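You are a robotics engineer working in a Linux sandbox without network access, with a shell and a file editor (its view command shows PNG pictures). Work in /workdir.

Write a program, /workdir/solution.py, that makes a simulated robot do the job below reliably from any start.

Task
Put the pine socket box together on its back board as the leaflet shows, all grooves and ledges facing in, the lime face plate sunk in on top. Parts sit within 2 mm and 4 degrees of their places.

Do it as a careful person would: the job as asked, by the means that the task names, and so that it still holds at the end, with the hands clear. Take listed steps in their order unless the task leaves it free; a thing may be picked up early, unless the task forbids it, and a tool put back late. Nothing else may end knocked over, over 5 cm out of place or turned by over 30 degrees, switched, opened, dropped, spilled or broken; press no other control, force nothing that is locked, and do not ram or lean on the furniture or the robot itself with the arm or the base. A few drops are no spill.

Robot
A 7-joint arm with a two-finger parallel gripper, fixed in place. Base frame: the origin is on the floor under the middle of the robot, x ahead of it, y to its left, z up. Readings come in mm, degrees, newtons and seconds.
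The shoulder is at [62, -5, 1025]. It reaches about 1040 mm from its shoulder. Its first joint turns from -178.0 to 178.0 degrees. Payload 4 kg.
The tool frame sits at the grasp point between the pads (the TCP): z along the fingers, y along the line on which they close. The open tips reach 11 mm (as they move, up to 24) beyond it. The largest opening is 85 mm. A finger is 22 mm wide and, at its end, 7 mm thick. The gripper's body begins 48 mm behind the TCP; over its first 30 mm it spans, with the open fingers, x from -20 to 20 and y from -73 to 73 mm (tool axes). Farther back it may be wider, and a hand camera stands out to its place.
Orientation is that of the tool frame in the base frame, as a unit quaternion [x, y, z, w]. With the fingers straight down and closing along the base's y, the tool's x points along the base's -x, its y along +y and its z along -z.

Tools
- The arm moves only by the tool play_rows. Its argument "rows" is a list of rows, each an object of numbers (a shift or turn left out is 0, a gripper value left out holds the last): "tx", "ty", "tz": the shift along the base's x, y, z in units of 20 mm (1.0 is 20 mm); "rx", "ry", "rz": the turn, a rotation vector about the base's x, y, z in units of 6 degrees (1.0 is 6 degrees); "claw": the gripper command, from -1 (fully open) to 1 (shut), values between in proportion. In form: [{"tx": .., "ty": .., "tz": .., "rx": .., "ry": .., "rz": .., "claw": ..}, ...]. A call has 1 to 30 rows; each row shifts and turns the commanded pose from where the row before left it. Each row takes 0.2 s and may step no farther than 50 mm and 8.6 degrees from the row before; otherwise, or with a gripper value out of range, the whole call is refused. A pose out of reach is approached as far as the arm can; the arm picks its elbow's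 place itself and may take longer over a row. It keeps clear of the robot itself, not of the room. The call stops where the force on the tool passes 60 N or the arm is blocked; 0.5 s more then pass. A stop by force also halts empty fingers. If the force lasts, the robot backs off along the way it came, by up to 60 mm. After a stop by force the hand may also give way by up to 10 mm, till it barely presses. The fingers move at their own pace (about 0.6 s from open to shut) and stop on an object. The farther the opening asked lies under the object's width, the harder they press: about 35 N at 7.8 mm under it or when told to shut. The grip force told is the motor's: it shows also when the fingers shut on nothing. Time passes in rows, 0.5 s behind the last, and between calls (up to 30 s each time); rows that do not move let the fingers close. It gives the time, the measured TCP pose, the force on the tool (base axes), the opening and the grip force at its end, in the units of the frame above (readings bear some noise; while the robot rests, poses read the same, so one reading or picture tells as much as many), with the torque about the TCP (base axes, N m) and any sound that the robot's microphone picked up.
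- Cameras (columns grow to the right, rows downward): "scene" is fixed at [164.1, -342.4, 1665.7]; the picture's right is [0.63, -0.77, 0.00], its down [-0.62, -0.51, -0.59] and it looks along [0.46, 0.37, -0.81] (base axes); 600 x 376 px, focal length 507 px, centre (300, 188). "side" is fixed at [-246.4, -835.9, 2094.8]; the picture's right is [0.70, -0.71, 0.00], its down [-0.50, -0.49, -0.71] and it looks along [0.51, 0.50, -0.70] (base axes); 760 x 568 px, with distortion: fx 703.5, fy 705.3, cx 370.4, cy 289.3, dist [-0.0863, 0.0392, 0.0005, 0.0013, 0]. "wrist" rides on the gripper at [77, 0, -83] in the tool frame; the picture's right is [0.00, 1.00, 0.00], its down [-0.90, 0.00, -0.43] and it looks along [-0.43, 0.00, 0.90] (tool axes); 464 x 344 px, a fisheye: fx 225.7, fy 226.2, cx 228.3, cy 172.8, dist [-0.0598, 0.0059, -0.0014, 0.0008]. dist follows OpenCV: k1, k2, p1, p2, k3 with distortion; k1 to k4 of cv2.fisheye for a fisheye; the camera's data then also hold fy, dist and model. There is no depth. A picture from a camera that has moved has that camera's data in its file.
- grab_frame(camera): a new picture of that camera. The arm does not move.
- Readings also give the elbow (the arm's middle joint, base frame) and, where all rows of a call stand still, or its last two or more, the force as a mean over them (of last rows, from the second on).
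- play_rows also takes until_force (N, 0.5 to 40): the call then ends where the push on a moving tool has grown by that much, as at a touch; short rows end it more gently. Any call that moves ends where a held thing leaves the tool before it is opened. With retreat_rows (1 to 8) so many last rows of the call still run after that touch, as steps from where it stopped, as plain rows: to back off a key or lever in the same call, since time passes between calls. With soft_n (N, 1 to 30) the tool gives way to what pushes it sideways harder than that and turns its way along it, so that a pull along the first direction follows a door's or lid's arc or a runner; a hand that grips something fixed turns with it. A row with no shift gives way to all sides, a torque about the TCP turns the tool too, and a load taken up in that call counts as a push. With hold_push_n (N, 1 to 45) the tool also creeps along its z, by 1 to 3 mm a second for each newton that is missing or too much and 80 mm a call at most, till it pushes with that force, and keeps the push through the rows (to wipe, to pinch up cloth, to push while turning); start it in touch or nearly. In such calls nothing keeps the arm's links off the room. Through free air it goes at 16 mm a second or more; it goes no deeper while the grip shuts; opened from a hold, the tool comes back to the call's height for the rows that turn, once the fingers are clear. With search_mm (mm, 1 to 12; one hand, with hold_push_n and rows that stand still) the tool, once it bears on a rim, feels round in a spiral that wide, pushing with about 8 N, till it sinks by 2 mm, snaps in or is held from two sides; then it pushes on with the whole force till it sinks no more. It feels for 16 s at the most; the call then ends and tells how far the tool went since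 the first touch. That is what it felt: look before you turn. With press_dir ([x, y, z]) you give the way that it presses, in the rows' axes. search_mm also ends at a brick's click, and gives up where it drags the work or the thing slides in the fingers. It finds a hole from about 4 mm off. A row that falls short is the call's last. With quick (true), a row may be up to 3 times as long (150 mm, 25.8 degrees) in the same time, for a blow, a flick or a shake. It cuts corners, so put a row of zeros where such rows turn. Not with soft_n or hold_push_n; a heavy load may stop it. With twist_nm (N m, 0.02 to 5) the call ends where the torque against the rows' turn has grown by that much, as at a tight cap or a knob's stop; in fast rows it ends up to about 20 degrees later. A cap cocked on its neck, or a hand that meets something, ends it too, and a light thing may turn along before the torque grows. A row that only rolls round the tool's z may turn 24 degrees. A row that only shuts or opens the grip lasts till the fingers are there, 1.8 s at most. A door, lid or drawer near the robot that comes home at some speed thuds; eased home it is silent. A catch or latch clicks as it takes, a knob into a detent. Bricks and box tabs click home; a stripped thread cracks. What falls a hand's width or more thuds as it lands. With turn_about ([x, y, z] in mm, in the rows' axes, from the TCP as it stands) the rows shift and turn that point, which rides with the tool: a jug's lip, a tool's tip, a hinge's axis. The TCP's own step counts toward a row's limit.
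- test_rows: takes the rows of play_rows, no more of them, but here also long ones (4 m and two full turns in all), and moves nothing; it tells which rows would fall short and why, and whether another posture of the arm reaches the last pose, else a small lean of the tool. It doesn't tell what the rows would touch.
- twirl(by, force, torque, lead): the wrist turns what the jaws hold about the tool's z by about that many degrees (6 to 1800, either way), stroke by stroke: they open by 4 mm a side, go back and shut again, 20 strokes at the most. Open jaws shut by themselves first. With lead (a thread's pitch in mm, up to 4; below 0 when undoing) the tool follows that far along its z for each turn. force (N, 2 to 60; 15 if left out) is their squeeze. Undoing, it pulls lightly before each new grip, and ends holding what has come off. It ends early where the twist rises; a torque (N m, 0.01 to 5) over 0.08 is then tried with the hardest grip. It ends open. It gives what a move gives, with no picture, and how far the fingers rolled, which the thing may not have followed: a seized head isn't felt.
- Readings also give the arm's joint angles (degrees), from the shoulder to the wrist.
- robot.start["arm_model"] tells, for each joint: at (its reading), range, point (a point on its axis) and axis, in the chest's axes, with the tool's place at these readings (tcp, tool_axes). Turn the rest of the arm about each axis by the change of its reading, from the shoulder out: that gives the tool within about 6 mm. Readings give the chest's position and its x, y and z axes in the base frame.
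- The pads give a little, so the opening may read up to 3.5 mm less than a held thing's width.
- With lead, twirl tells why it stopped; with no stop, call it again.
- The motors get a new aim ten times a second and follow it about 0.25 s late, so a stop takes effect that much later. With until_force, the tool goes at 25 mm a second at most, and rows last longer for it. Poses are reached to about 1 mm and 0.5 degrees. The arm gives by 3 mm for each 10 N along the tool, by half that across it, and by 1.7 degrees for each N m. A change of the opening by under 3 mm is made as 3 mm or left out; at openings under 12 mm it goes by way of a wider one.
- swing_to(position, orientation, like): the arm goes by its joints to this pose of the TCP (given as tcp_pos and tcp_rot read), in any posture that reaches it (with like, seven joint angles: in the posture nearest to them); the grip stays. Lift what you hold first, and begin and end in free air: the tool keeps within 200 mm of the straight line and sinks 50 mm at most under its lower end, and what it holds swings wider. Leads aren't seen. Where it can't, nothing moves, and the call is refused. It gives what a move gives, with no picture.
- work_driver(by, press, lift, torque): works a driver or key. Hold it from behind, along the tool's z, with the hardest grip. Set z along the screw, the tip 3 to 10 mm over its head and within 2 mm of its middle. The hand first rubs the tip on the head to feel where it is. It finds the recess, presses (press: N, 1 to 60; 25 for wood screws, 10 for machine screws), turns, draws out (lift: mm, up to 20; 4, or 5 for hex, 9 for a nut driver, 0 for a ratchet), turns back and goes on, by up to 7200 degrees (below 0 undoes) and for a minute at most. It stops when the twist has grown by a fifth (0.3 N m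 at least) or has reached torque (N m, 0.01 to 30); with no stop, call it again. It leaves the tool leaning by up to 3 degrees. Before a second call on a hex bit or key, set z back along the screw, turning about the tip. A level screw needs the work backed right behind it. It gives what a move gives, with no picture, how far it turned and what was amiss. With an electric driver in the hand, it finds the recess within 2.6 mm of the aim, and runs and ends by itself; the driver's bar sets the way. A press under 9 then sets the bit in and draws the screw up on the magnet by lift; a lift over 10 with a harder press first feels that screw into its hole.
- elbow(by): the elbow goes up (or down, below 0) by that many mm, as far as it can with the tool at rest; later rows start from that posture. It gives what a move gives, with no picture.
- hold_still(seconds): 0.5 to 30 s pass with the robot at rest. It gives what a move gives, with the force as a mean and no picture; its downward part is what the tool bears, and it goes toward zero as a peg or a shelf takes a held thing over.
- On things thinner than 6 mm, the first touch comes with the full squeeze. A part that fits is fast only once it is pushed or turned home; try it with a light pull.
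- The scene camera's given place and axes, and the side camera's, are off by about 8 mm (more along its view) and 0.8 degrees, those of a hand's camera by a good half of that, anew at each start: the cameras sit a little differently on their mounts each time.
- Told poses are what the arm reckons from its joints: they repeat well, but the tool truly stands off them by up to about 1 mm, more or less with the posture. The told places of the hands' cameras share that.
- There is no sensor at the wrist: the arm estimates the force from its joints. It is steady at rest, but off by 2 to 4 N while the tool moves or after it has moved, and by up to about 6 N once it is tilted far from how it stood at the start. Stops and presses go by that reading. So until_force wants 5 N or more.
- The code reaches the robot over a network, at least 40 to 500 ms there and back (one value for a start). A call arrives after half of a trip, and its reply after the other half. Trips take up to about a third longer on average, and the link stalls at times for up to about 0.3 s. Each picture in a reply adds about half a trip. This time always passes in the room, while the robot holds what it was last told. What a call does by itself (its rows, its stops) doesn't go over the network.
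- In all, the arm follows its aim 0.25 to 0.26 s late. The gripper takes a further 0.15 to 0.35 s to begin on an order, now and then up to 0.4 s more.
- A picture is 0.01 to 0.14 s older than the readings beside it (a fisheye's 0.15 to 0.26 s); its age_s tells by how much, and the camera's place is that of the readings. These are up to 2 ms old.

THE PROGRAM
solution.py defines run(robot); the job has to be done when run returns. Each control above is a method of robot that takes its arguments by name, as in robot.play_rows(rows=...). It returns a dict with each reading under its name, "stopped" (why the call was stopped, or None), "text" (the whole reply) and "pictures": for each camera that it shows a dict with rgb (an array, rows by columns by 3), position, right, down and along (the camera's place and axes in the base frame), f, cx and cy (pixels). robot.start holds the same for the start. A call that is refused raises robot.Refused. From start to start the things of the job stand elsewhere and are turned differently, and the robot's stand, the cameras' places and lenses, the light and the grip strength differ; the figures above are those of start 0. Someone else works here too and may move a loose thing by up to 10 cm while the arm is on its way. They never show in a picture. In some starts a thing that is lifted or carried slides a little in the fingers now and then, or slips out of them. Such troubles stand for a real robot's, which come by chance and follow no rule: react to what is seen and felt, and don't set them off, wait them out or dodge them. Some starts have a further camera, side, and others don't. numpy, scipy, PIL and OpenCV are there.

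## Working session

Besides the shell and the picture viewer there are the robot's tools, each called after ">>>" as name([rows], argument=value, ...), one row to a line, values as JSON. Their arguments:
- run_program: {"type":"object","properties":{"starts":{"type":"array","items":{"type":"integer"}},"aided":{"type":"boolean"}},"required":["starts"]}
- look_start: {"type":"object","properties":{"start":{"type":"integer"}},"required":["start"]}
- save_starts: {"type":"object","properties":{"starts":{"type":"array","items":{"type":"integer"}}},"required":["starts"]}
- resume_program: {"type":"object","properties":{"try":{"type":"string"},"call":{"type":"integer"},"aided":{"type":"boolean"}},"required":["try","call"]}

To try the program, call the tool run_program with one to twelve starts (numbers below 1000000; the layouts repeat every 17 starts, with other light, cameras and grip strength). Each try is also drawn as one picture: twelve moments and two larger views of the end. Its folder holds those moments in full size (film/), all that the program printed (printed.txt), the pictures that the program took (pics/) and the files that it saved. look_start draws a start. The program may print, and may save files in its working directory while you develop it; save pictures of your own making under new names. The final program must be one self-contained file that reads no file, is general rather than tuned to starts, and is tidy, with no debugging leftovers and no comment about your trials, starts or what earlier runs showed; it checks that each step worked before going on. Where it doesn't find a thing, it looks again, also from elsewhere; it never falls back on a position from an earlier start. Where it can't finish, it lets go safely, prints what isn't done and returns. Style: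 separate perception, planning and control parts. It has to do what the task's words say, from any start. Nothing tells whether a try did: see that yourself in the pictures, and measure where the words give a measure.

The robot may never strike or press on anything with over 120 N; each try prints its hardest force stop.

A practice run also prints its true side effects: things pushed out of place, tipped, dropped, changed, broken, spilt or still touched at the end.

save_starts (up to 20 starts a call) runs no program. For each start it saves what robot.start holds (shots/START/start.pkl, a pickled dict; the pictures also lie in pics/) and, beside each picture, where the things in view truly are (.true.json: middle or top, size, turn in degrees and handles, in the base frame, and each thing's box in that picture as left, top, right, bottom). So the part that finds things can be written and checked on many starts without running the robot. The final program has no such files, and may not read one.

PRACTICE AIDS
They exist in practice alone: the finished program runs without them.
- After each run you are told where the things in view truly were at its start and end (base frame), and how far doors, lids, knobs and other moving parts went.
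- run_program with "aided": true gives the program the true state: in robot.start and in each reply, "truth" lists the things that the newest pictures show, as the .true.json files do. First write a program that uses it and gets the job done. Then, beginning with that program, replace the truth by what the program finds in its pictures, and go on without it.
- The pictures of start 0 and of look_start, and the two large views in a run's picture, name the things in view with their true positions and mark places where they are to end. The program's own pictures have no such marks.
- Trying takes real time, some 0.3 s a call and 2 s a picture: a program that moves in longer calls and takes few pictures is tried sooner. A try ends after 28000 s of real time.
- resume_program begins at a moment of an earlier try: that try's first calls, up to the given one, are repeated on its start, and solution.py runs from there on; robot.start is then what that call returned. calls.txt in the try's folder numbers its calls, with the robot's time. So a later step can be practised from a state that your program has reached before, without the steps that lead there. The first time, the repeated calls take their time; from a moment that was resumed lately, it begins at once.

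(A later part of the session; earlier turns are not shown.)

```bash
cd /workdir; cat src/d_plan.py
```

```text
# ======================================================================
# Planning: the kit, the scene, and where the hand can go
# ======================================================================

LET_GO = 10.0  # how far the fingers open to let go of a part


@dataclass
class Grip:
    tool: np.ndarray   # the tool's pose in the part's frame
    width: float       # what the fingers close on
    cost: float
    opening: float = 0.0
    low: bool = False  # whether the fingertips must reach right down to what the part lies on

    def __post_init__(self):
        self.opening = self.opening or self.width + (18 if self.width < 10 else 24 if self.width < 20 else 14)


@dataclass(eq=False)
class Kind:
    """One sort of part, and how it is held and mounted."""
    shape: Shape
    colour: int
    faces: list                                # the ways up in which it can lie on the table
    same: list                                 # the turns that leave it the same
    seats: list = field(default_factory=list)  # its places, in the board's frame
    entry: float = 0.0                         # how far over its seat it first meets the box
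    grips: list = field(default_factory=list)

    @property
    def name(self):
        return self.shape.name

    @property
    def handed(self):
        """Whether it has a face that must look into the box."""
        return len(self.same) == 1


def top_grips(shape, width, depth, yaws, offsets, x=0.0, cost=0.0, **more):
    """Grips from above that reach that deep, shifted along the tool's x and pitched about the pads."""
    pads = shape.high[2] - depth / 2
    return [Grip(tool_down(x, 0, pads, yaw) @ pose(offset, pitch=pitch) @ pose(z=depth / 2 - tip_reach(width)),
                 width, cost + 0.5 * rank + abs(pitch) / 10, **more)
            for yaw in yaws for rank, offset in enumerate(offsets) for pitch in (0, 8, -8, 16, -16, 25, -25)]


def side_grip(width, closing, approach, tip, cost, **more):
    """The grip that closes along one direction and comes along another, with the fingertips at tip."""
    T = np.eye(4)
    T[:3, :3] = np.column_stack([np.cross(closing, approach), closing, approach])
    T[:3, 3] = tip - tip_reach(width) * approach
    return Grip(T, width, cost, **more)


def turning_grips(shape):
    """Grips from all round, square or at 45 degrees, with which a part that lies wrongly can be stood up."""
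    found = []
    for axis, sign, angle in itertools.product(range(3), (1, -1), np.radians(range(0, 360, 45))):
        closing = sign * np.eye(3)[axis]
        approach = np.roll([0, np.cos(angle), np.sin(angle)], axis).round(6)
        if np.count_nonzero(approach) == 1:
            depth = np.minimum(shape.high - 2, 20 - shape.high)
        else:
            depth = np.minimum(shape.high - 10, 0)
        grip = side_grip(shape.size[axis], closing, approach, np.sign(approach) * depth, 5)
        body = Solids([(hand_boxes(0)[:4], grip.tool)])
        if grip.width < 65 and body.gap_to(Solids([(shape.hull, pose())])) > 4:
            found.append(grip)
    return found


def dowel_grips():
    """From above; in a corner of the pads, to turn it upright; and, to get it out of a tight spot, across the tips."""
    down, across, along = np.eye(3)
    grips = [side_grip(6, sign * across, unit(down - along), np.array([-5.2, 0, 3]), 5, low=True) for sign in (1, -1)]
    for opening, cost in ((24, 0), (13, 2)):
        grips += top_grips(DOWEL, 6, 15, [0], [0], cost=cost, opening=opening)
        grips += [side_grip(6, across, down, np.array([2.6, 0, z]), 3 + cost + abs(z) / 8, opening=opening, low=True)
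                  for z in (0, 12, -12)]
    return grips + [side_grip(30, along, down, np.array([2.6, y, 0]), 6, opening=38, low=True) for y in (0, 9, -9)]


BLOCKS = Kind(BLOCK, TAN, FACES[:1], HALF_TURNS[:2])
DOWELS = Kind(DOWEL, TAN, FACES[2:3], [T @ pose(yaw=yaw) for T in HALF_TURNS[::2] for yaw in range(0, 360, 30)],
              [pose(x, y, 6) for x, y in HOLES], 9, dowel_grips())
SIDES = Kind(SIDE, RED, FACES, [pose()], [pose(0, -33, 20, 180), pose(0, 33, 20)], 21,
             top_grips(SIDE, 14, 20, [0, 180], [15, 30, -10, -30]) + turning_grips(SIDE))
ENDS = Kind(END, TAN, FACES, [pose()], [pose(-92, 0, 20, 90), pose(92, 0, 20, -90)], 40,
            top_grips(END, 12, 20, [0, 180], [0, 8, -8]) + turning_grips(END))
PLATES = Kind(PLATE, LIME, FACES[:1], HALF_TURNS, [pose(z=39)], 3,
              top_grips(PLATE, 22, 7, [90, 270], [0], 30)
              + top_grips(PLATE, 22, 3.6, [90, 270], [0], 30, cost=3, low=True))
STEPS = DOWELS, SIDES, ENDS, PLATES
BLOCK_HOLES = [pose(x, 0, 13) for x in (-60, -20, 20, 60)]


def corner_first(shape):
    """Poses, from its seat, that work a plate into its recess.

    One corner dips in and is pushed against both walls; then the far end and the far edge are laid down.
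    """
    corner = pose(*shape.high[:2], shape.low[2])
    return [corner @ pose(x, y, z, 0, pitch, roll) @ inv(corner) for x, y, z, pitch, roll in (
        (-2.2, -2.2, 6.0, 2, -6), (-2.2, -2.2, 1.3, 2, -6), (1.4, 1.6, 1.3, 2, -6), (1.4, 1.6, 1.3, 0, -6),
        (0.0, 1.6, 1.3, 0, -4), (0.0, 1.6, 1.1, 0, 0), (0.0, 0.0, 1.1, 0, 0))]


@dataclass(eq=False)
class Thing:
    kind: Kind
    local: np.ndarray        # its pose on its carrier, or in the base frame if it has none
    carrier: object = None   # the board, the dowel block or the arm
    seat: int = None         # which of its kind's seats it sits in
    lost: bool = False       # whether it has to be looked for
    inspected: bool = False  # whether it is known which way it faces
    presses: int = 0         # how often it has been pressed home

    @property
    def pose(self):
        return self.local if self.carrier is None else self.carrier.pose @ self.local

    def put(self, local, carrier=None, seat=None):
        self.local, self.carrier, self.seat = local, carrier, seat


class Scene:
    """What is known of the table and of the things on it."""

    def __init__(self):
        self.table = None
        self.leaflet = []
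        self.board = None
        self.plate_rest = None
        self.things = []

    @property
    def level(self):
        return self.table[1][2, 3]

    @property
    def region(self):
        corners = apply(self.table[1], self.table[0].corners)[:, :2]
        return corners.min(0) - 30, corners.max(0) + 30

    def enter(self, thing):
        """Add a thing that was found at the start, with what goes with it."""
        self.things.append(thing)
        if thing.kind is BLOCKS:
            self.things += [Thing(DOWELS, hole, thing) for hole in BLOCK_HOLES]
        if thing.kind is PLATES:
            self.plate_rest = PLATE_REST.resting(thing.pose, self.level)

    def resting(self, kind, face):
        """The pose over the origin in which a thing lies that way up on the table, or the plate on its rest."""
        return kind.shape.resting(face, self.level + (PLATE_REST.size[2] if kind is PLATES else 0))

    def loose(self, kind):
        return [t for t in self.things if t.kind is kind and t.seat is None]

    def mounted(self):
        return [t for t in self.things if t.seat is not None]

    def empty_seats(self, kind):
        return sorted(set(range(len(kind.seats))) - {t.seat for t in self.things if t.kind is kind})

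    def on_box(self, thing):
        """Whether a loose thing lies on the board, where it is in the way."""
        over_board = Solids([(BOARD.hull + [0, 0, 0, 0, 0, 60], self.board.pose)])
        return Solids([(thing.kind.shape.hull, thing.pose)]).gap_to(over_board) < 0

    def sockets(self, thing):
        """The empty places that a loose thing of this kind could have dropped into."""
        places = [self.board.pose @ thing.kind.seats[seat] for seat in self.empty_seats(thing.kind)]
        if thing.kind is DOWELS:
            places += [t.pose @ hole for t in self.loose(BLOCKS) for hole in BLOCK_HOLES
                       if not any(other.local is hole for other in self.things)]
        return places

    def seat_entered(self, thing):
        """The empty seat that a loose thing has entered, or None."""
        kind = thing.kind
        for seat, same in itertools.product(self.empty_seats(kind), kind.same):
            off = untwist(inv(self.board.pose @ kind.seats[seat]) @ thing.pose @ same)
            if norm(off[:2]) < 2.5 and off[2] < max(kind.entry - 3, 1.5) and norm(off[3:5 + (kind is not DOWELS)]) < 8:
                return seat
        return None

    def box(self, but=()):
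        """The board with what is mounted on it, as one shape."""
        return Group("box", [(BOARD, np.eye(4))] + [(t.kind.shape, t.local) for t in self.mounted() if t not in but])

    def bodies(self, but=()):
        """(shape, pose) of all that stands on the table, less the things given and what they carry."""
        found = [(LEAFLET, T) for T in self.leaflet]
        found += [(t.kind.shape, t.pose) for t in self.things if not (t.lost or t in but or t.carrier in but)]
        if self.board not in but:
            found += [(BOARD, self.board.pose), (JIG, self.board.pose)]
        if self.plate_rest is not None:
            found.append((PLATE_REST, self.plate_rest))
        return found

    def obstacles(self, but=()):
        """All that the hand must keep off, with the wall behind the table and the room beyond its ends."""
        table, T = self.table
        x, y = table.high[:2]
        room = np.array([[x, x + 200, -y - 400, y + 400, -60, 900], [-x, x, y + 35, y + 400, -60, 280],
                         [-x, x, -y - 400, -y - 35, -60, 280]])
        return Solids([(table.boxes, T), (room, T)] + [
            (shape.boxes if shape in (PLATE_REST, JIG) else shape.hull, at) for shape, at in self.bodies(but)])


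@dataclass
class Transfer:
    """How to take a thing to a goal."""
    cost: float
    thing: Thing
    grip: Grip
    pick: np.ndarray   # the tool's pose when the fingers close
    same: np.ndarray   # the turn of the thing's frame, one that leaves it the same, in which the grip is meant
    goal: np.ndarray   # the pose of that frame at the end
    final: bool        # False if the goal is only a spot on the table, for a new grip

    def before(self, distance):
        """The tool's pose that far before the pick, on a way that runs down along the faces to be gripped."""
        closing = (self.thing.pose @ self.same @ self.grip.tool)[:3, 1]
        return shifted(self.pick, *(distance * unit(UP - closing * closing[2])))


class Planner:
    """Finds tool poses and ways between them that are in reach and clear of the scene."""

    HOVER = 65.0
    MARGIN = 18.0

    def __init__(self, start, scene):
        self.scene = scene
        model = start["arm_model"]
        joints = np.array(model["point"])
        self.base = joints[0, :2] + start["chest position"][:2]
        self.shoulder = np.r_[self.base, joints[1, 2] + start["chest position"][2]]
        self.upper_arm, self.forearm = norm(joints[3] - joints[1]), norm(joints[5] - joints[3])
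        self.hand_length = norm(joints[5] - model["tcp"])

    # ---- the arm's reach

    def wrist(self, T):
        return T[:3, 3] - self.hand_length * T[:3, 2] - self.shoulder

    def slack(self, T):
        """How much farther the arm could stretch at this pose."""
        return self.upper_arm + self.forearm - 9 - norm(self.wrist(T))

    def elbow(self, T):
        """Where the elbow is, from the shoulder, when it stands as high as it can."""
        wrist = self.wrist(T)
        along = min((self.upper_arm ** 2 - self.forearm ** 2 + wrist @ wrist) / (2 * norm(wrist)), self.upper_arm)
        out = unit(wrist)
        return along * out + np.sqrt(self.upper_arm ** 2 - along ** 2) * unit(UP - out * out[2])

    def posture(self, T):
        """With the elbow up: the lean of the upper arm, the bend of the wrist and the turn of the last joint."""
        wrist, elbow = self.wrist(T), self.elbow(T)
        x, y, z = unit(wrist - elbow) @ T[:3, :3]
        return np.degrees([np.arctan2(elbow[:2] @ unit(wrist[:2]), elbow[2]), np.arccos(z), np.arctan2(y, x)])

    def strain(self, T):
        """A cost for nearing the arm's limits; infinite beyond them."""
        slack = self.slack(T)
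        lean, bend, turn = self.posture(T)
        if not 0 < slack < 440 or lean < 12 or not 22 < bend < 110 or abs(turn) > 165:
            return np.inf
        return max(0, 25 - slack) / 10 + max(0, abs(turn) - 140) / 20 + max(0, 20 - lean) / 8

    def heading(self, T):
        """The tool's yaw, counted so that it runs on evenly over the range of the last joint."""
        near = np.degrees(np.arctan2(*self.wrist(T)[1::-1])) + 180 + self.posture(T)[2]
        return near + wrap(yaw_of(T) - near)

    def toward_base(self, T, distance):
        return shifted(T, *(distance * unit(self.base - T[:2, 3])))

    def pulled_in(self, T):
        for distance in range(0, 400, 10):
            if self.slack(self.toward_base(T, distance)) > 0:
                return self.toward_base(T, distance)
        return T

    # ---- ways through free air

    def path(self, start, goal, step):
        """Poses along a straight line; the hand turns the way that keeps the last joint in its range."""
        yaw0, yaw1 = self.heading(start), self.heading(goal)
        lean0, lean1 = (untwist(pose(yaw=-yaw) @ T @ pose(pitch=180)) * [0, 0, 0, 1, 1, 1]
                        for yaw, T in ((yaw0, start), (yaw1, goal)))
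        shift = goal[:3, 3] - start[:3, 3]
        count = int(np.ceil(max(norm(shift) / step, (abs(yaw1 - yaw0) + norm(lean1 - lean0)) / 8, 1)))
        return [pose(*(start[:3, 3] + t * shift), yaw0 + t * (yaw1 - yaw0))
                @ twist(lean0 + t * (lean1 - lean0)) @ pose(pitch=180) for t in np.arange(1, count + 1) / count]

    @staticmethod
    def clearance(poses, gap, obstacles, held=None):
        """The least gap between the obstacles and the hand, with what it holds, over some tool poses."""
        hand = hand_boxes(gap)
        return min(Solids([(hand, T)] + ([(held.kind.shape.hull, T @ held.local)] if held else [])).gap_to(obstacles)
                   for T in poses)

    def route(self, start, goal, gap, held=None):
        """Poses that lead up, across and down to the goal, or None.

        Longer ways keep high enough for any part that may have been moved unseen.
        """
        obstacles = self.scene.obstacles(but=[held])
        table, top = self.scene.table
        unseen = Solids([(table.boxes, shifted(top, z=30 if norm((goal - start)[:2, 3]) > 40 else -20))])
        floor = min(self.clearance([start, goal], gap, obstacles, held), 1) - 1
        step = 18 if held else 30
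        best, least = None, np.inf
        for rise, pull in sorted(itertools.product((0, 25, 60, 120, 220), (0, 90, 200)), key=sum):
            if rise + pull >= least:
                break
            up, over = (self.pulled_in(at_height(T, max(start[2, 3], goal[2, 3]) + rise)) for T in (start, goal))
            stops = [up, self.toward_base(up, pull), self.toward_base(over, pull), over]
            across = [T for a, b in zip(stops, stops[1:]) if not np.allclose(a, b) for T in self.path(a, b, step)]
            path = self.path(start, up, 20) + across + self.path(over, goal, 20)
            room = min(self.clearance(across + [up], gap, solids, held) for solids in (obstacles, unseen))
            cost = rise + pull + 20 * max(0, self.MARGIN - room) + 150 * sum(np.isinf(self.strain(T)) for T in path)
            if cost < least and self.clearance(path, gap, obstacles, held) > floor:
                best, least = path, cost
        return best

    def viewpoint(self, points, offset, yaw, gap):
        """A free tool pose near that yaw, with the camera looking at the points from about that offset; or None."""
        options, middle = [], points.mean(0)
        outward = np.r_[unit(middle[:2] - self.base), 0]
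        for turn, pitch in itertools.product(range(-180, 180, 30), (0, -20, 20, 40)):
            R = tool_down(0, 0, 0, yaw + turn) @ pose(pitch=pitch)
            for lift, pull in itertools.product((0, -40, 40, 100), (0, -50, 50, 120, 220)):
                eye = middle + offset + lift * UP - pull * outward
                x, y, z = ((points - eye) @ R[:3, :3]).T
                aside = np.degrees([np.arctan2(-x, z), np.arctan2(y, np.hypot(x, z))]).T - [10, 0]
                options.append((np.square(aside / [16, 35]).sum(1).max() + abs(turn) / 90 + abs(pitch) / 40
                                + (abs(lift) + abs(pull)) / 40, shifted(R, *(eye - apply(R, HAND_CAMERA)))))
        obstacles = self.scene.obstacles()
        for cost, T in sorted(((cost + self.strain(T), T) for cost, T in options), key=lambda option: option[0]):
            if np.isfinite(cost) and self.clearance([T], gap, obstacles) > self.MARGIN:
                return T
        return None

    # ---- grips

    def station_cost(self, T, gap, rise, obstacles):
        """The cost of working at a tool pose and of coming down to it from that high."""
        if T[2, 2] > -0.6:
            return np.inf
        poses = [T, shifted(T, z=rise / 2), shifted(T, z=rise)]
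        strain = max(map(self.strain, poses[::2]))
        room = self.clearance(poses, gap, obstacles) if np.isfinite(strain) else -np.inf
        if room < -0.8:
            return np.inf
        if room < 9 and self.scene.leaflet:
            strain += max(0, 9 - self.clearance(poses, gap, Solids([(LEAFLET.hull, at) for at in self.scene.leaflet])))
        return strain + max(0, 6 - room) / 2 + 2 * max(0, 1 - room)

    def placing(self, kind, grip, goal, obstacles):
        """(cost, pose) of the best way round to mount a part at the goal with this grip."""
        options = []
        for same in kind.same:
            T = goal @ same @ grip.tool
            off_centre = norm((apply(T, HAND_CAMERA) - self.scene.board.pose[:3, 3])[:2])
            options.append((self.station_cost(T, grip.width + LET_GO, kind.entry + 30, obstacles) + off_centre / 100,
                            goal @ same))
        return min(options, key=lambda option: option[0])

    def picking(self, thing, grip, tool, obstacles):
        """(cost, tool pose, turn of the thing's frame) of the best way to take a thing with this grip.

        Where it can't be taken squarely, the hand leans and the closing pads right it.
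        """
        pads = pose(z=tip_reach(0) - 10)
        for leans in ((0,), (10, -10), (18, -18)) if thing.kind.handed and grip.width < 20 else ((0,),):
            options = []
            for same, lean in itertools.product(thing.kind.same, leans):
                T = thing.pose @ same @ grip.tool @ pads @ pose(roll=lean) @ inv(pads)
                cost = self.station_cost(T, grip.opening, self.HOVER, obstacles) + 0.6 * abs(lean)
                change = norm(untwist(inv(tool) @ T)[3:]) if np.isfinite(cost) else 0
                options.append((cost + change / 400 + 0.3 * (change > 4), T, same))
            best = min(options, key=lambda option: option[0])
            if np.isfinite(best[0]):
                break
        return best

    def transfer(self, thing, goal, tool):
        """The cheapest transfer of a thing straight to its seat, the tool being where it is; or None."""
        obstacles = self.scene.obstacles(but=[thing])
        best = None
        for grip in sorted(thing.kind.grips, key=lambda option: option.cost):
            if best and grip.cost >= best.cost:
                break
            place_cost, placed = self.placing(thing.kind, grip, goal, obstacles)
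            if np.isfinite(place_cost):
                pick_cost, pick, same = self.picking(thing, grip, tool, obstacles)
                if grip.cost + pick_cost + place_cost < (best.cost if best else np.inf):
                    best = Transfer(grip.cost + pick_cost + place_cost, thing, grip, pick, same, placed, True)
        return best

    def pressing(self, thing):
        """The tool's pose with the shut fingertips on top of a thing, or None."""
        shape, obstacles = thing.kind.shape, self.scene.obstacles(but=[thing])
        x, y, z = apply(thing.pose, (30 * (shape is PLATE), 0, np.copysign(shape.high[2], thing.pose[2, 2])))
        options = [tool_down(x, y, z, yaw) @ pose(pitch=pitch) @ pose(z=-tip_reach(0) - 11 * np.sin(abs(np.radians(pitch))))
                   for pitch in (0, 15, -15) for yaw in range(0, 360, 30)]
        cost, T = min(((self.station_cost(T, 0, 40, obstacles) + tilt_of(T), T) for T in options), key=lambda option: option[0])
        return T if np.isfinite(cost) else None

    def free_spots(self, thing):
        """Points on the bare table, well in reach, with the most room all round; the best first."""
        table, T = self.scene.table
        obstacles = Solids([(shape.hull, at) for shape, at in self.scene.bodies(but=[thing])])
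        edge = thing.kind.shape.high.max() / 2 + 35
        spots = apply(T, [(x, y, 0) for x, y in itertools.product(
            *(np.arange(edge - half, half - edge, 20) for half in table.high[:2]))])
        column = np.array([[-1.0, 1, -1, 1, 0, 200]])
        worth = np.array([min(Solids([(column, pose(*p))]).gap_to(obstacles), 110) - norm(p - thing.pose[:3, 3]) / 10
                          - abs(norm(p[:2] - self.base) - 500) / 5 for p in spots])
        while np.isfinite(worth.max()):
            spot = spots[worth.argmax()]
            yield spot
            worth[norm(spots - spot, axis=1) < 70] = -np.inf

    def lying_poses(self, thing, spot):
        """The poses in which a thing could be put down at a spot."""
        shape, (table, T) = thing.kind.shape, self.scene.table
        others = Solids([(other.hull, at) for other, at in self.scene.bodies(but=[thing])])
        poses = [pose(*spot, yaw) @ shape.resting(face, 0) for face in thing.kind.faces for yaw in range(0, 360, 45)]
        return [at for at in poses if Solids([(shape.hull, at)]).gap_to(others) > 12
                and np.all(abs(apply(inv(T) @ at, shape.corners))[:, :2] < table.high[:2] - 10)]

    def parking(self, thing):
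        """A free pose on the table for the held thing, the same way up as it is held; or None."""
        obstacles = self.scene.obstacles(but=[thing])
        level = thing.kind.shape.resting(levelled(shifted(thing.pose, *-thing.pose[:3, 3])), 0)
        for spot, yaw in itertools.product(itertools.islice(self.free_spots(thing), 5), (0, 45, -45, 90, -90, 180)):
            T = pose(*spot, yaw) @ level
            if (np.isfinite(self.station_cost(T @ inv(thing.local), 45, self.HOVER, obstacles))
                    and Solids([(thing.kind.shape.hull, shifted(T, z=5))]).gap_to(obstacles) > 4):
                return T
        return None

    def regrip(self, thing, goal, tool, spot):
        """The first of the cheapest chain of transfers that reaches the seat by way of poses at a spot; or None."""
        kind, obstacles = thing.kind, self.scene.obstacles(but=[thing])
        poses = self.lying_poses(thing, spot)
        poses = [T @ same for T in poses for same in kind.same if abs((T @ same)[2, 1]) < 0.1 or kind.handed]
        if not poses:
            return None
        costs = np.array([[self.station_cost(T @ grip.tool, grip.opening, self.HOVER, obstacles)
                           for grip in kind.grips] for T in poses])
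        gripping = np.array([grip.cost for grip in kind.grips])
        seating = np.array([self.placing(kind, grip, goal, obstacles)[0] for grip in kind.grips])
        held = seating
        for _ in range(4):
            onward = (costs + gripping + held).min(1).reshape(-1, 1 if kind.handed else 4)
            via = costs + np.repeat(onward.min(1), onward.shape[1])[:, None] + 3
            held = np.minimum(seating, via.min(0))
        best = None
        for grip, column in zip(kind.grips, via.T):
            if grip.cost + column.min() < (best.cost if best else np.inf):
                pick_cost, pick, same = self.picking(thing, grip, tool, obstacles)
                if grip.cost + pick_cost + column.min() < (best.cost if best else np.inf):
                    best = Transfer(grip.cost + pick_cost + column.min(), thing, grip, pick, same,
                                    poses[column.argmin()], False)
        return best

    def toward(self, thing, goal, tool):
        """The transfer to make next: to the seat, or to a spot on the table if that makes the rest easier."""
        plans = [self.transfer(thing, goal, tool)]
        if not plans[0] or plans[0].cost > 8:
            for spot in itertools.islice(self.free_spots(thing), 5):
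                plans.append(self.regrip(thing, goal, tool, spot))
                if any(plans) and len(plans) > 2:
                    break
        return min(filter(None, plans), key=lambda plan: plan.cost, default=None)

    def next_mount(self, kind, tool):
        """(thing, seat) to do next, such that the other things of the kind also suit the seats that are left."""
        things, seats = self.scene.loose(kind), self.scene.empty_seats(kind)
        if not kind.handed:
            return min(things, key=lambda thing: thing.carrier is not None), seats[0]
        things = [thing for thing in things if self.scene.on_box(thing)] or things
        plans = [[self.transfer(t, self.scene.board.pose @ kind.seats[s], tool) for s in seats] for t in things]
        costs = np.array([[plan.cost if plan else 100 for plan in row] for row in plans])
        row, column = min(zip(*linear_sum_assignment(costs)), key=lambda pair: costs[pair])
        return things[row], seats[column]
```

```bash
cd /workdir; cat src/e_arm.py; cat dev/dbg.py
```

```text
# ======================================================================
# Control: the arm
# ======================================================================

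class Setback(Exception):
    """A step went wrong; it can be tried again."""


class Stuck(Exception):
    """The job can't be finished."""


class Arm:
    """Moves the tool. Its aim is the pose at which the tool should come to rest after the last order."""

    def __init__(self, robot, planner):
        self.robot, self.planner = robot, planner
        self.reading = robot.start
        self.aim, self.rests = self.pose, 0
        self.hand_eye = HandEye()
        self.hand_eye.pairs.append((self.pose, View(robot.start["pictures"]["wrist"], self.hand_eye, self.gap).told))
        self.hand_eye.solve()

    @property
    def pose(self):
        T = pose(*self.reading["tcp_pos"])
        T[:3, :3] = Rotation.from_quat(self.reading["tcp_rot"]).as_matrix()
        return T

    @property
    def gap(self):
        return self.reading["finger_gap"]

    def rest(self, seconds):
        """Let the tool settle in free air. What it misses its aim by is averaged over the rests at one place."""
        self.reading = self.robot.hold_still(seconds=seconds)
        self.rests = min(self.rests + 1, 4)
        self.aim = between(self.aim, self.pose, 1 / self.rests)

    def view(self):
        """A picture from the hand camera."""
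        self.rest(1.0)
        view = View(self.robot.grab_frame(camera="wrist")["pictures"]["wrist"], self.hand_eye, self.gap)
        self.hand_eye.pairs.append((self.pose, view.told))
        return view

    def play(self, path, gap=None, **options):
        """Run through the poses of a path. Returns why the arm stopped early, or None."""
        for first in range(0, len(path), 30):
            poses = [self.aim] + path[first:first + 30]
            steps = [np.r_[(b - a)[:3, 3] / 20, untwist(b @ inv(a))[3:] / 6] for a, b in zip(poses, poses[1:])]
            rows = [dict(zip(("tx", "ty", "tz", "rx", "ry", "rz"), map(float, step))) for step in steps]
            if gap is not None:
                rows[0]["claw"] = float(np.clip(1 - gap / 42.5, -1, 1))
            self.reading = self.robot.play_rows(rows=rows, **options)
            self.aim = poses[-1]
            if norm(np.sum(steps, 0)) > 3:
                self.rests = 0
            stop = self.reading["stopped"] or ("out of reach" if "out of reach" in self.reading["text"] else None)
            if stop and "on the row's line" in stop:
                line = [between(a, b, t) for a, b in zip(poses, poses[1:]) for t in np.linspace(0, 1, 12)]
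                self.aim = min(line, key=lambda T: norm(untwist(inv(T) @ self.pose)))
            elif stop or "hold_push_n" in options:
                self.aim, self.rests = self.pose, 0
            if stop:
                return stop
        return None

    def travel(self, path, gap=None):
        """Run through a path in free air. The elbow wanders aside as the hand turns, so it is raised on the way."""
        for part in np.array_split(np.arange(len(path)), len(path) // 15 + 1):
            stop = self.play([path[k] for k in part], gap)
            if stop:
                return stop
            if norm(self.reading["elbow"] - self.planner.shoulder - self.planner.elbow(self.pose)) > 55:
                self.reading, self.rests = self.robot.elbow(by=150), 0
        return None

    def move(self, goal, step=20.0, **options):
        """Go straight to the goal."""
        return self.play(self.planner.path(self.aim, goal, step), **options)

    def rise(self, height, step=8.0):
        return self.move(self.planner.pulled_in(shifted(self.aim, z=height)), step)

    def home_in(self, goal):
        """Come down to a goal in free air, with a rest just before it."""
        self.move(shifted(goal, z=1.5), step=3.0)
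        self.rest(0.5)
        self.move(goal)

    def ease(self):
        """Stop bearing down on what the tool has met."""
        self.move(at_height(self.aim, self.pose[2, 3] + 0.3))

    def grip(self, gap):
        self.play([self.aim], gap)

    def get_ready(self, height):
        """Open the hand and rise to that height; bring the elbow up and the last joint to the middle of its range."""
        self.move(at_height(self.aim, height), gap=85)
        start, turn = self.aim, -self.reading["joint angles"][6]
        count = int(abs(turn) / 8) + 1
        self.travel([start @ pose(yaw=-turn * (k + 1) / count) for k in range(count)])
        bearing = np.degrees(np.arctan2(*self.planner.wrist(self.aim)[1::-1]))
        for radius in (380, 340, 440):
            if self.reading["joint angles"][1] < 0:
                self.swing(pose(*self.planner.base, 0, bearing) @ tool_down(radius, 0, height + 40, 180), bearing)

    def swing(self, goal, bearing):
        """Go by the joints to a pose in free air, ending with the upper arm the right way over."""
        self.travel(self.planner.path(self.aim, goal, 30))
        with suppress(self.robot.Refused):
            self.reading = self.robot.swing_to(position=self.reading["tcp_pos"], orientation=self.reading["tcp_rot"],
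                                               like=[float(bearing), 10, 0, 90, 0, 80, 0])
            self.aim, self.rests = self.pose, 0


import pickle as _pk, time as _time, traceback as _tb
import warnings; warnings.filterwarnings("ignore", message="Gimbal")
np.set_printoptions(precision=2, suppress=True, linewidth=200)
_OUT = open("log.txt", "w", buffering=1)
_Q = open('q.txt', 'w', buffering=1)
def log(*a): print(*a, file=_OUT)
def P4(T): return np.r_[T[:3, 3], Rotation.from_matrix(T[:3, :3]).as_euler('ZYX', degrees=True)]
_S = dict(n=0, tag='', truth=None, job=None, calls=0, known={}, t=0)
CHAOS, SPARE = {}, True
class _Spy:
    def __init__(s, r): s._r = r; s.start = r.start; s.Refused = r.Refused
    def __getattr__(s, k):
        f = getattr(s._r, k)
        def g(**kw):
            job = _S['job']
            if k == 'play_rows' and job.held is not None and CHAOS.get(job.held.kind.name) and job.arm.gap > 3 and 'until_force' not in kw and 'claw' not in kw['rows'][0] \
                    and _S.setdefault('drops', {}).get(job.held.kind.name, 0) < CHAOS[job.held.kind.name][1] and not _S.get('spare', {}).get(id(job.held)) \
                    and sum(r_['tz'] for r_ in kw['rows']) < 0.3 + 3 * (len(kw['rows']) > 5) and _RNG.random() < CHAOS[job.held.kind.name][0] * (len(kw['rows']) + 2) / 10:
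                n = _RNG.integers(len(kw['rows']) + 1); gap = job.arm.gap; _S['drops'][job.held.kind.name] = _S['drops'].get(job.held.kind.name, 0) + 1
                _S.setdefault('spare', {})[id(job.held)] = SPARE
                if n: f(rows=kw['rows'][:n])
                f(rows=[dict(claw=1 - (gap + 6) / 42.5)]); r = f(rows=[dict(claw=1.0)]); r['stopped'] = 'the held thing left the tool'; _S['calls'] += 2 + (n > 0); _S['last'] = r
                log(f"!! CHAOS {job.held.kind.name} in {_S['tag']} gap {r['finger_gap']}"); return r
            r = f(**kw); _S['calls'] += 1; _S['last'] = r; _S['t'] = r.get('time_s', _S['t'])
            if k in ('play_rows','elbow','swing_to'): print(_S['calls'], k, _S['tag'], np.round(r['joint angles']), np.round(r['elbow']), np.round(r['tcp_pos']), file=_Q)
            if k == 'elbow': _S['elbows'] = _S.get('elbows', 0) + 1
            if 'joint angles' in r: _S['q3'] = max(_S.get('q3', 0), abs(r['joint angles'][2]))
            if k == 'play_rows':
                extra = [l for l in r['text'].split('\n')[9:] if not l.startswith(('chest', 'joints', 'stopped in', 'elbow')) and l.strip()]
                opt = {a: b for a, b in kw.items() if a != 'rows'}
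                if r['stopped'] or extra or opt: log(f"    #{_S['calls']} t={r['time_s']:.0f} {len(kw['rows'])} {opt} p={np.array(r['tcp_pos'])} F={np.array(r['wrist_force'])} gap={r['finger_gap']} {(r['stopped'] or '')[:110]}", str(extra)[:260] if extra else '')
            return r
        return g
_view0 = Arm.view
def _view(self):
    v = _view0(self); r = _S['last']; data = r["pictures"]["wrist"]; h = self.hand_eye
    v.n = _S['n']; _S['n'] += 1; tr = r.get('truth'); tr = tr['things'] if isinstance(tr, dict) else tr
    _S['truth'] = tr; sc = _S['job'].scene
    with open('views.pkl', 'ab') as f:
        _pk.dump(dict(n=v.n, name=_S['tag'], pic=data, gap=self.gap, tool=self.pose, he=(h.offset, h.mount, h.correction), truth=tr, call=_S['calls'],
                      board=sc.board and sc.board.pose, things=[(t.kind.name, t.pose, t.seat, t is _S['job'].held) for t in sc.things], leaflet=sc.leaflet), f)
    cv2.imwrite(f"v{v.n:03d}_{_S['tag']}.jpg", data['rgb'][:, :, ::-1])
    return v
Arm.view = _view
def _true(thing):
    name = {'face plate': 'lime face plate'}.get(thing.kind.name, thing.kind.name)
    c = [t for t in _S['truth'] or [] if t['name'] == name]
    if not c: return ''
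    t = min(c, key=lambda t: norm(np.array(t['centre']) - thing.pose[:3, 3]))
    return f"| true-mine {np.array(t['centre']) - thing.pose[:3, 3]} yaw {wrap(t['yaw'] - (90 if name == 'end piece' else 0) - yaw_of(thing.pose)):.1f} tilt {t.get('tilt')}"
def _wrap(cls, name, before=None, after=None, tag=True):
    f = getattr(cls, name, None)
    if f is None: return
    def g(self, *a, **k):
        old = _S['tag']
        if tag: _S['tag'] = name
        b = before(self, *a, **k) if before else None
        try: r = f(self, *a, **k)
        finally: _S['tag'] = old
        if after: after(self, r, b, *a, **k)
        return r
    setattr(cls, name, g)
_fit0 = fit_pose
_FITS = []
def fit_pose(*a, **k):
    f = _fit0(*a, **k); _FITS.append(f); return f
_ft0 = find_things
def find_things(kind, rest, views, *a):
    r = _ft0(kind, rest, views, *a)
    if r: log(f'    find {kind.name} z{rest[2,3]:.0f} v{views[-1].n}x{len(views)}', ' '.join(f'{s:.2f}@{P4(T)[[0,1,3]].round(1)}' for s, T in r[:3]))
    return r
_job0 = Job.__init__
def _job(self, robot): global _RNG; _RNG = np.random.default_rng(int(abs(sum(robot.start['joint angles'])) * 10)); _S['job'] = self; _job0(self, _Spy(robot))
Job.__init__ = _job
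_wrap(Job, 'survey', after=lambda s, r, b: log('survey', P4(s.scene.board.pose), untwist(s.arm.hand_eye.correction), [(t.kind.name, P4(t.pose)[[0, 1, 3]].round()) for t in s.scene.things if t.kind is not DOWELS]))
_wrap(Job, 'mount', before=lambda s, k: log(f"MOUNT {k.name} #{_S['calls']} t={_S['t']:.0f} q={np.round(s.arm.reading['joint angles'])}"))
_wrap(Job, 'spot', before=lambda s, t, *a: t.pose, after=lambda s, r, b, t, *a: log(f'  spot {t.kind.name} {r} moved {P4(inv(b) @ t.pose)[[0,1,2,3]]}', _true(t)), tag=False)
_wrap(Job, 'seek', before=lambda s, t: log(f"  SEEK {t.kind.name} #{_S['calls']} v{_S['n']}"), after=lambda s, r, b, t: log('  FOUND', P4(t.pose), _true(t)))
_ff0 = find_fallen
def find_fallen(kind, views, others, point, radius, sockets):
    r = _ff0(kind, views, others, point, radius, sockets)
    with open('hunts.pkl', 'ab') as f: _pk.dump(dict(kind=kind.name, ns=[v.n for v in views], others=[(s.name, s.boxes, T) for s, T in others], point=point, sockets=sockets, result=r), f)
    log(f'    hunt {kind.name} v{views[0].n}x{len(views)} {r[0]:.2f}', r[1] is not None and P4(r[1]), r[1] is not None and _true(Thing(kind, r[1]))); return r
_wrap(Job, 'press_home', before=lambda s, t, seat: log('  PRESS', P4(inv(s.scene.board.pose @ t.kind.seats[seat]) @ t.pose)))
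_wrap(Job, 'inspect'); _wrap(Job, 'approach'); _wrap(Job, 'insert'); _wrap(Job, 'set_down', before=lambda s, T: log('  SETDOWN', P4(T)))
_wrap(Job, 'pick', before=lambda s, p: log(f"  pick #{_S['calls']} cost {p.cost:.1f} w{p.grip.width:.0f}/{p.grip.opening:.0f} low {p.grip.low} final {p.final} at {P4(p.pick @ pose(pitch=180))}"))
_wrap(Job, 'measure_hold', before=lambda s, v: (s.held.local, len(_FITS)), after=lambda s, r, b, v: log(f'  hold v{v.n}', ' '.join(f'{untwist(v.tool[:3,:3].T.shape and inv(b[0]) @ inv(v.tool) @ f.pose)} {f.support:.2f}/{f.count}' for f in _FITS[b[1]:][-2:]), _true(s.held)), tag=False)
_wrap(Job, 'track_box', before=lambda s, *a, **k: s.scene.board.pose, after=lambda s, r, b, *a, **k: log(f'  box {P4(inv(b) @ s.scene.board.pose)[:4]} {_FITS[-1].support:.2f}/{_FITS[-1].count}'), tag=False)
_wrap(Arm, 'home_in', after=lambda s, r, b, g: log('  home_in err', untwist(s.pose @ inv(g))[3:], (s.pose - g)[:3, 3]), tag=False)
_wrap(Job, 'release', before=lambda s: log('  release', P4(inv(s.scene.board.pose) @ s.held.pose), np.array(s.arm.reading['wrist_force'])))
_wrap(Job, 'check', after=lambda s, r, b, t, *a: t.lost and log('!! UNSEATED', t.kind.name))
_wrap(Job, 'in_seat', before=lambda s, t, v: len(_FITS), after=lambda s, r, b, t, v: log(f'  seated {r[0]} v{v[-1].n} {untwist(inv(t.pose) @ r[1])}', ' '.join(f'{f.support:.2f}/{f.count}' for f in _FITS[b:]), _true(t)), tag=False)
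_wrap(Job, 'enter_straight', after=lambda s, r, b, g: log('  lower', r, P4(inv(g) @ s.held.pose)), tag=False)
_wrap(Job, 'enter_tilted', after=lambda s, r, b, g: log('  lower', r, P4(inv(g) @ s.held.pose)), tag=False)
_wrap(Job, 'free_hand', before=lambda s: log(f"  RECOVER #{_S['calls']} held {s.held and s.held.kind.name} gap {s.arm.gap}", s.held and P4(inv(s.scene.board.pose) @ s.held.pose)))
_wrap(Job, 'feel_board', before=lambda s: s.scene.board.pose[2, 3], after=lambda s, r, b: log(f'  FELT {r:.2f} seen {b:.2f}'))
_wrap(Job, 'lower', after=lambda s, r, b, g, *a, **k: log('  down', round(r, 1), P4(inv(g) @ s.held.pose)), tag=False)
for _E in (Setback, Stuck):
    def _init(self, *a, _n=_E.__name__): Exception.__init__(self, *a); log(f"!! {_n} #{_S['calls']} v{_S['n']} t={_S['t']:.0f}", *a)
    _E.__init__ = _init
_run0 = run
def run(robot):
    t0 = _time.time()
    try: _run0(robot)
    except Exception: log('!! EXC', _tb.format_exc()); print('EXC')
    log(f"END calls {_S['calls']} views {_S['n']} t={_S['t']:.0f} real {_time.time()-t0:.0f} cpu {_time.process_time():.0f} elb {_S.get('elbows')} q3 {_S.get('q3'):.0f}")
```

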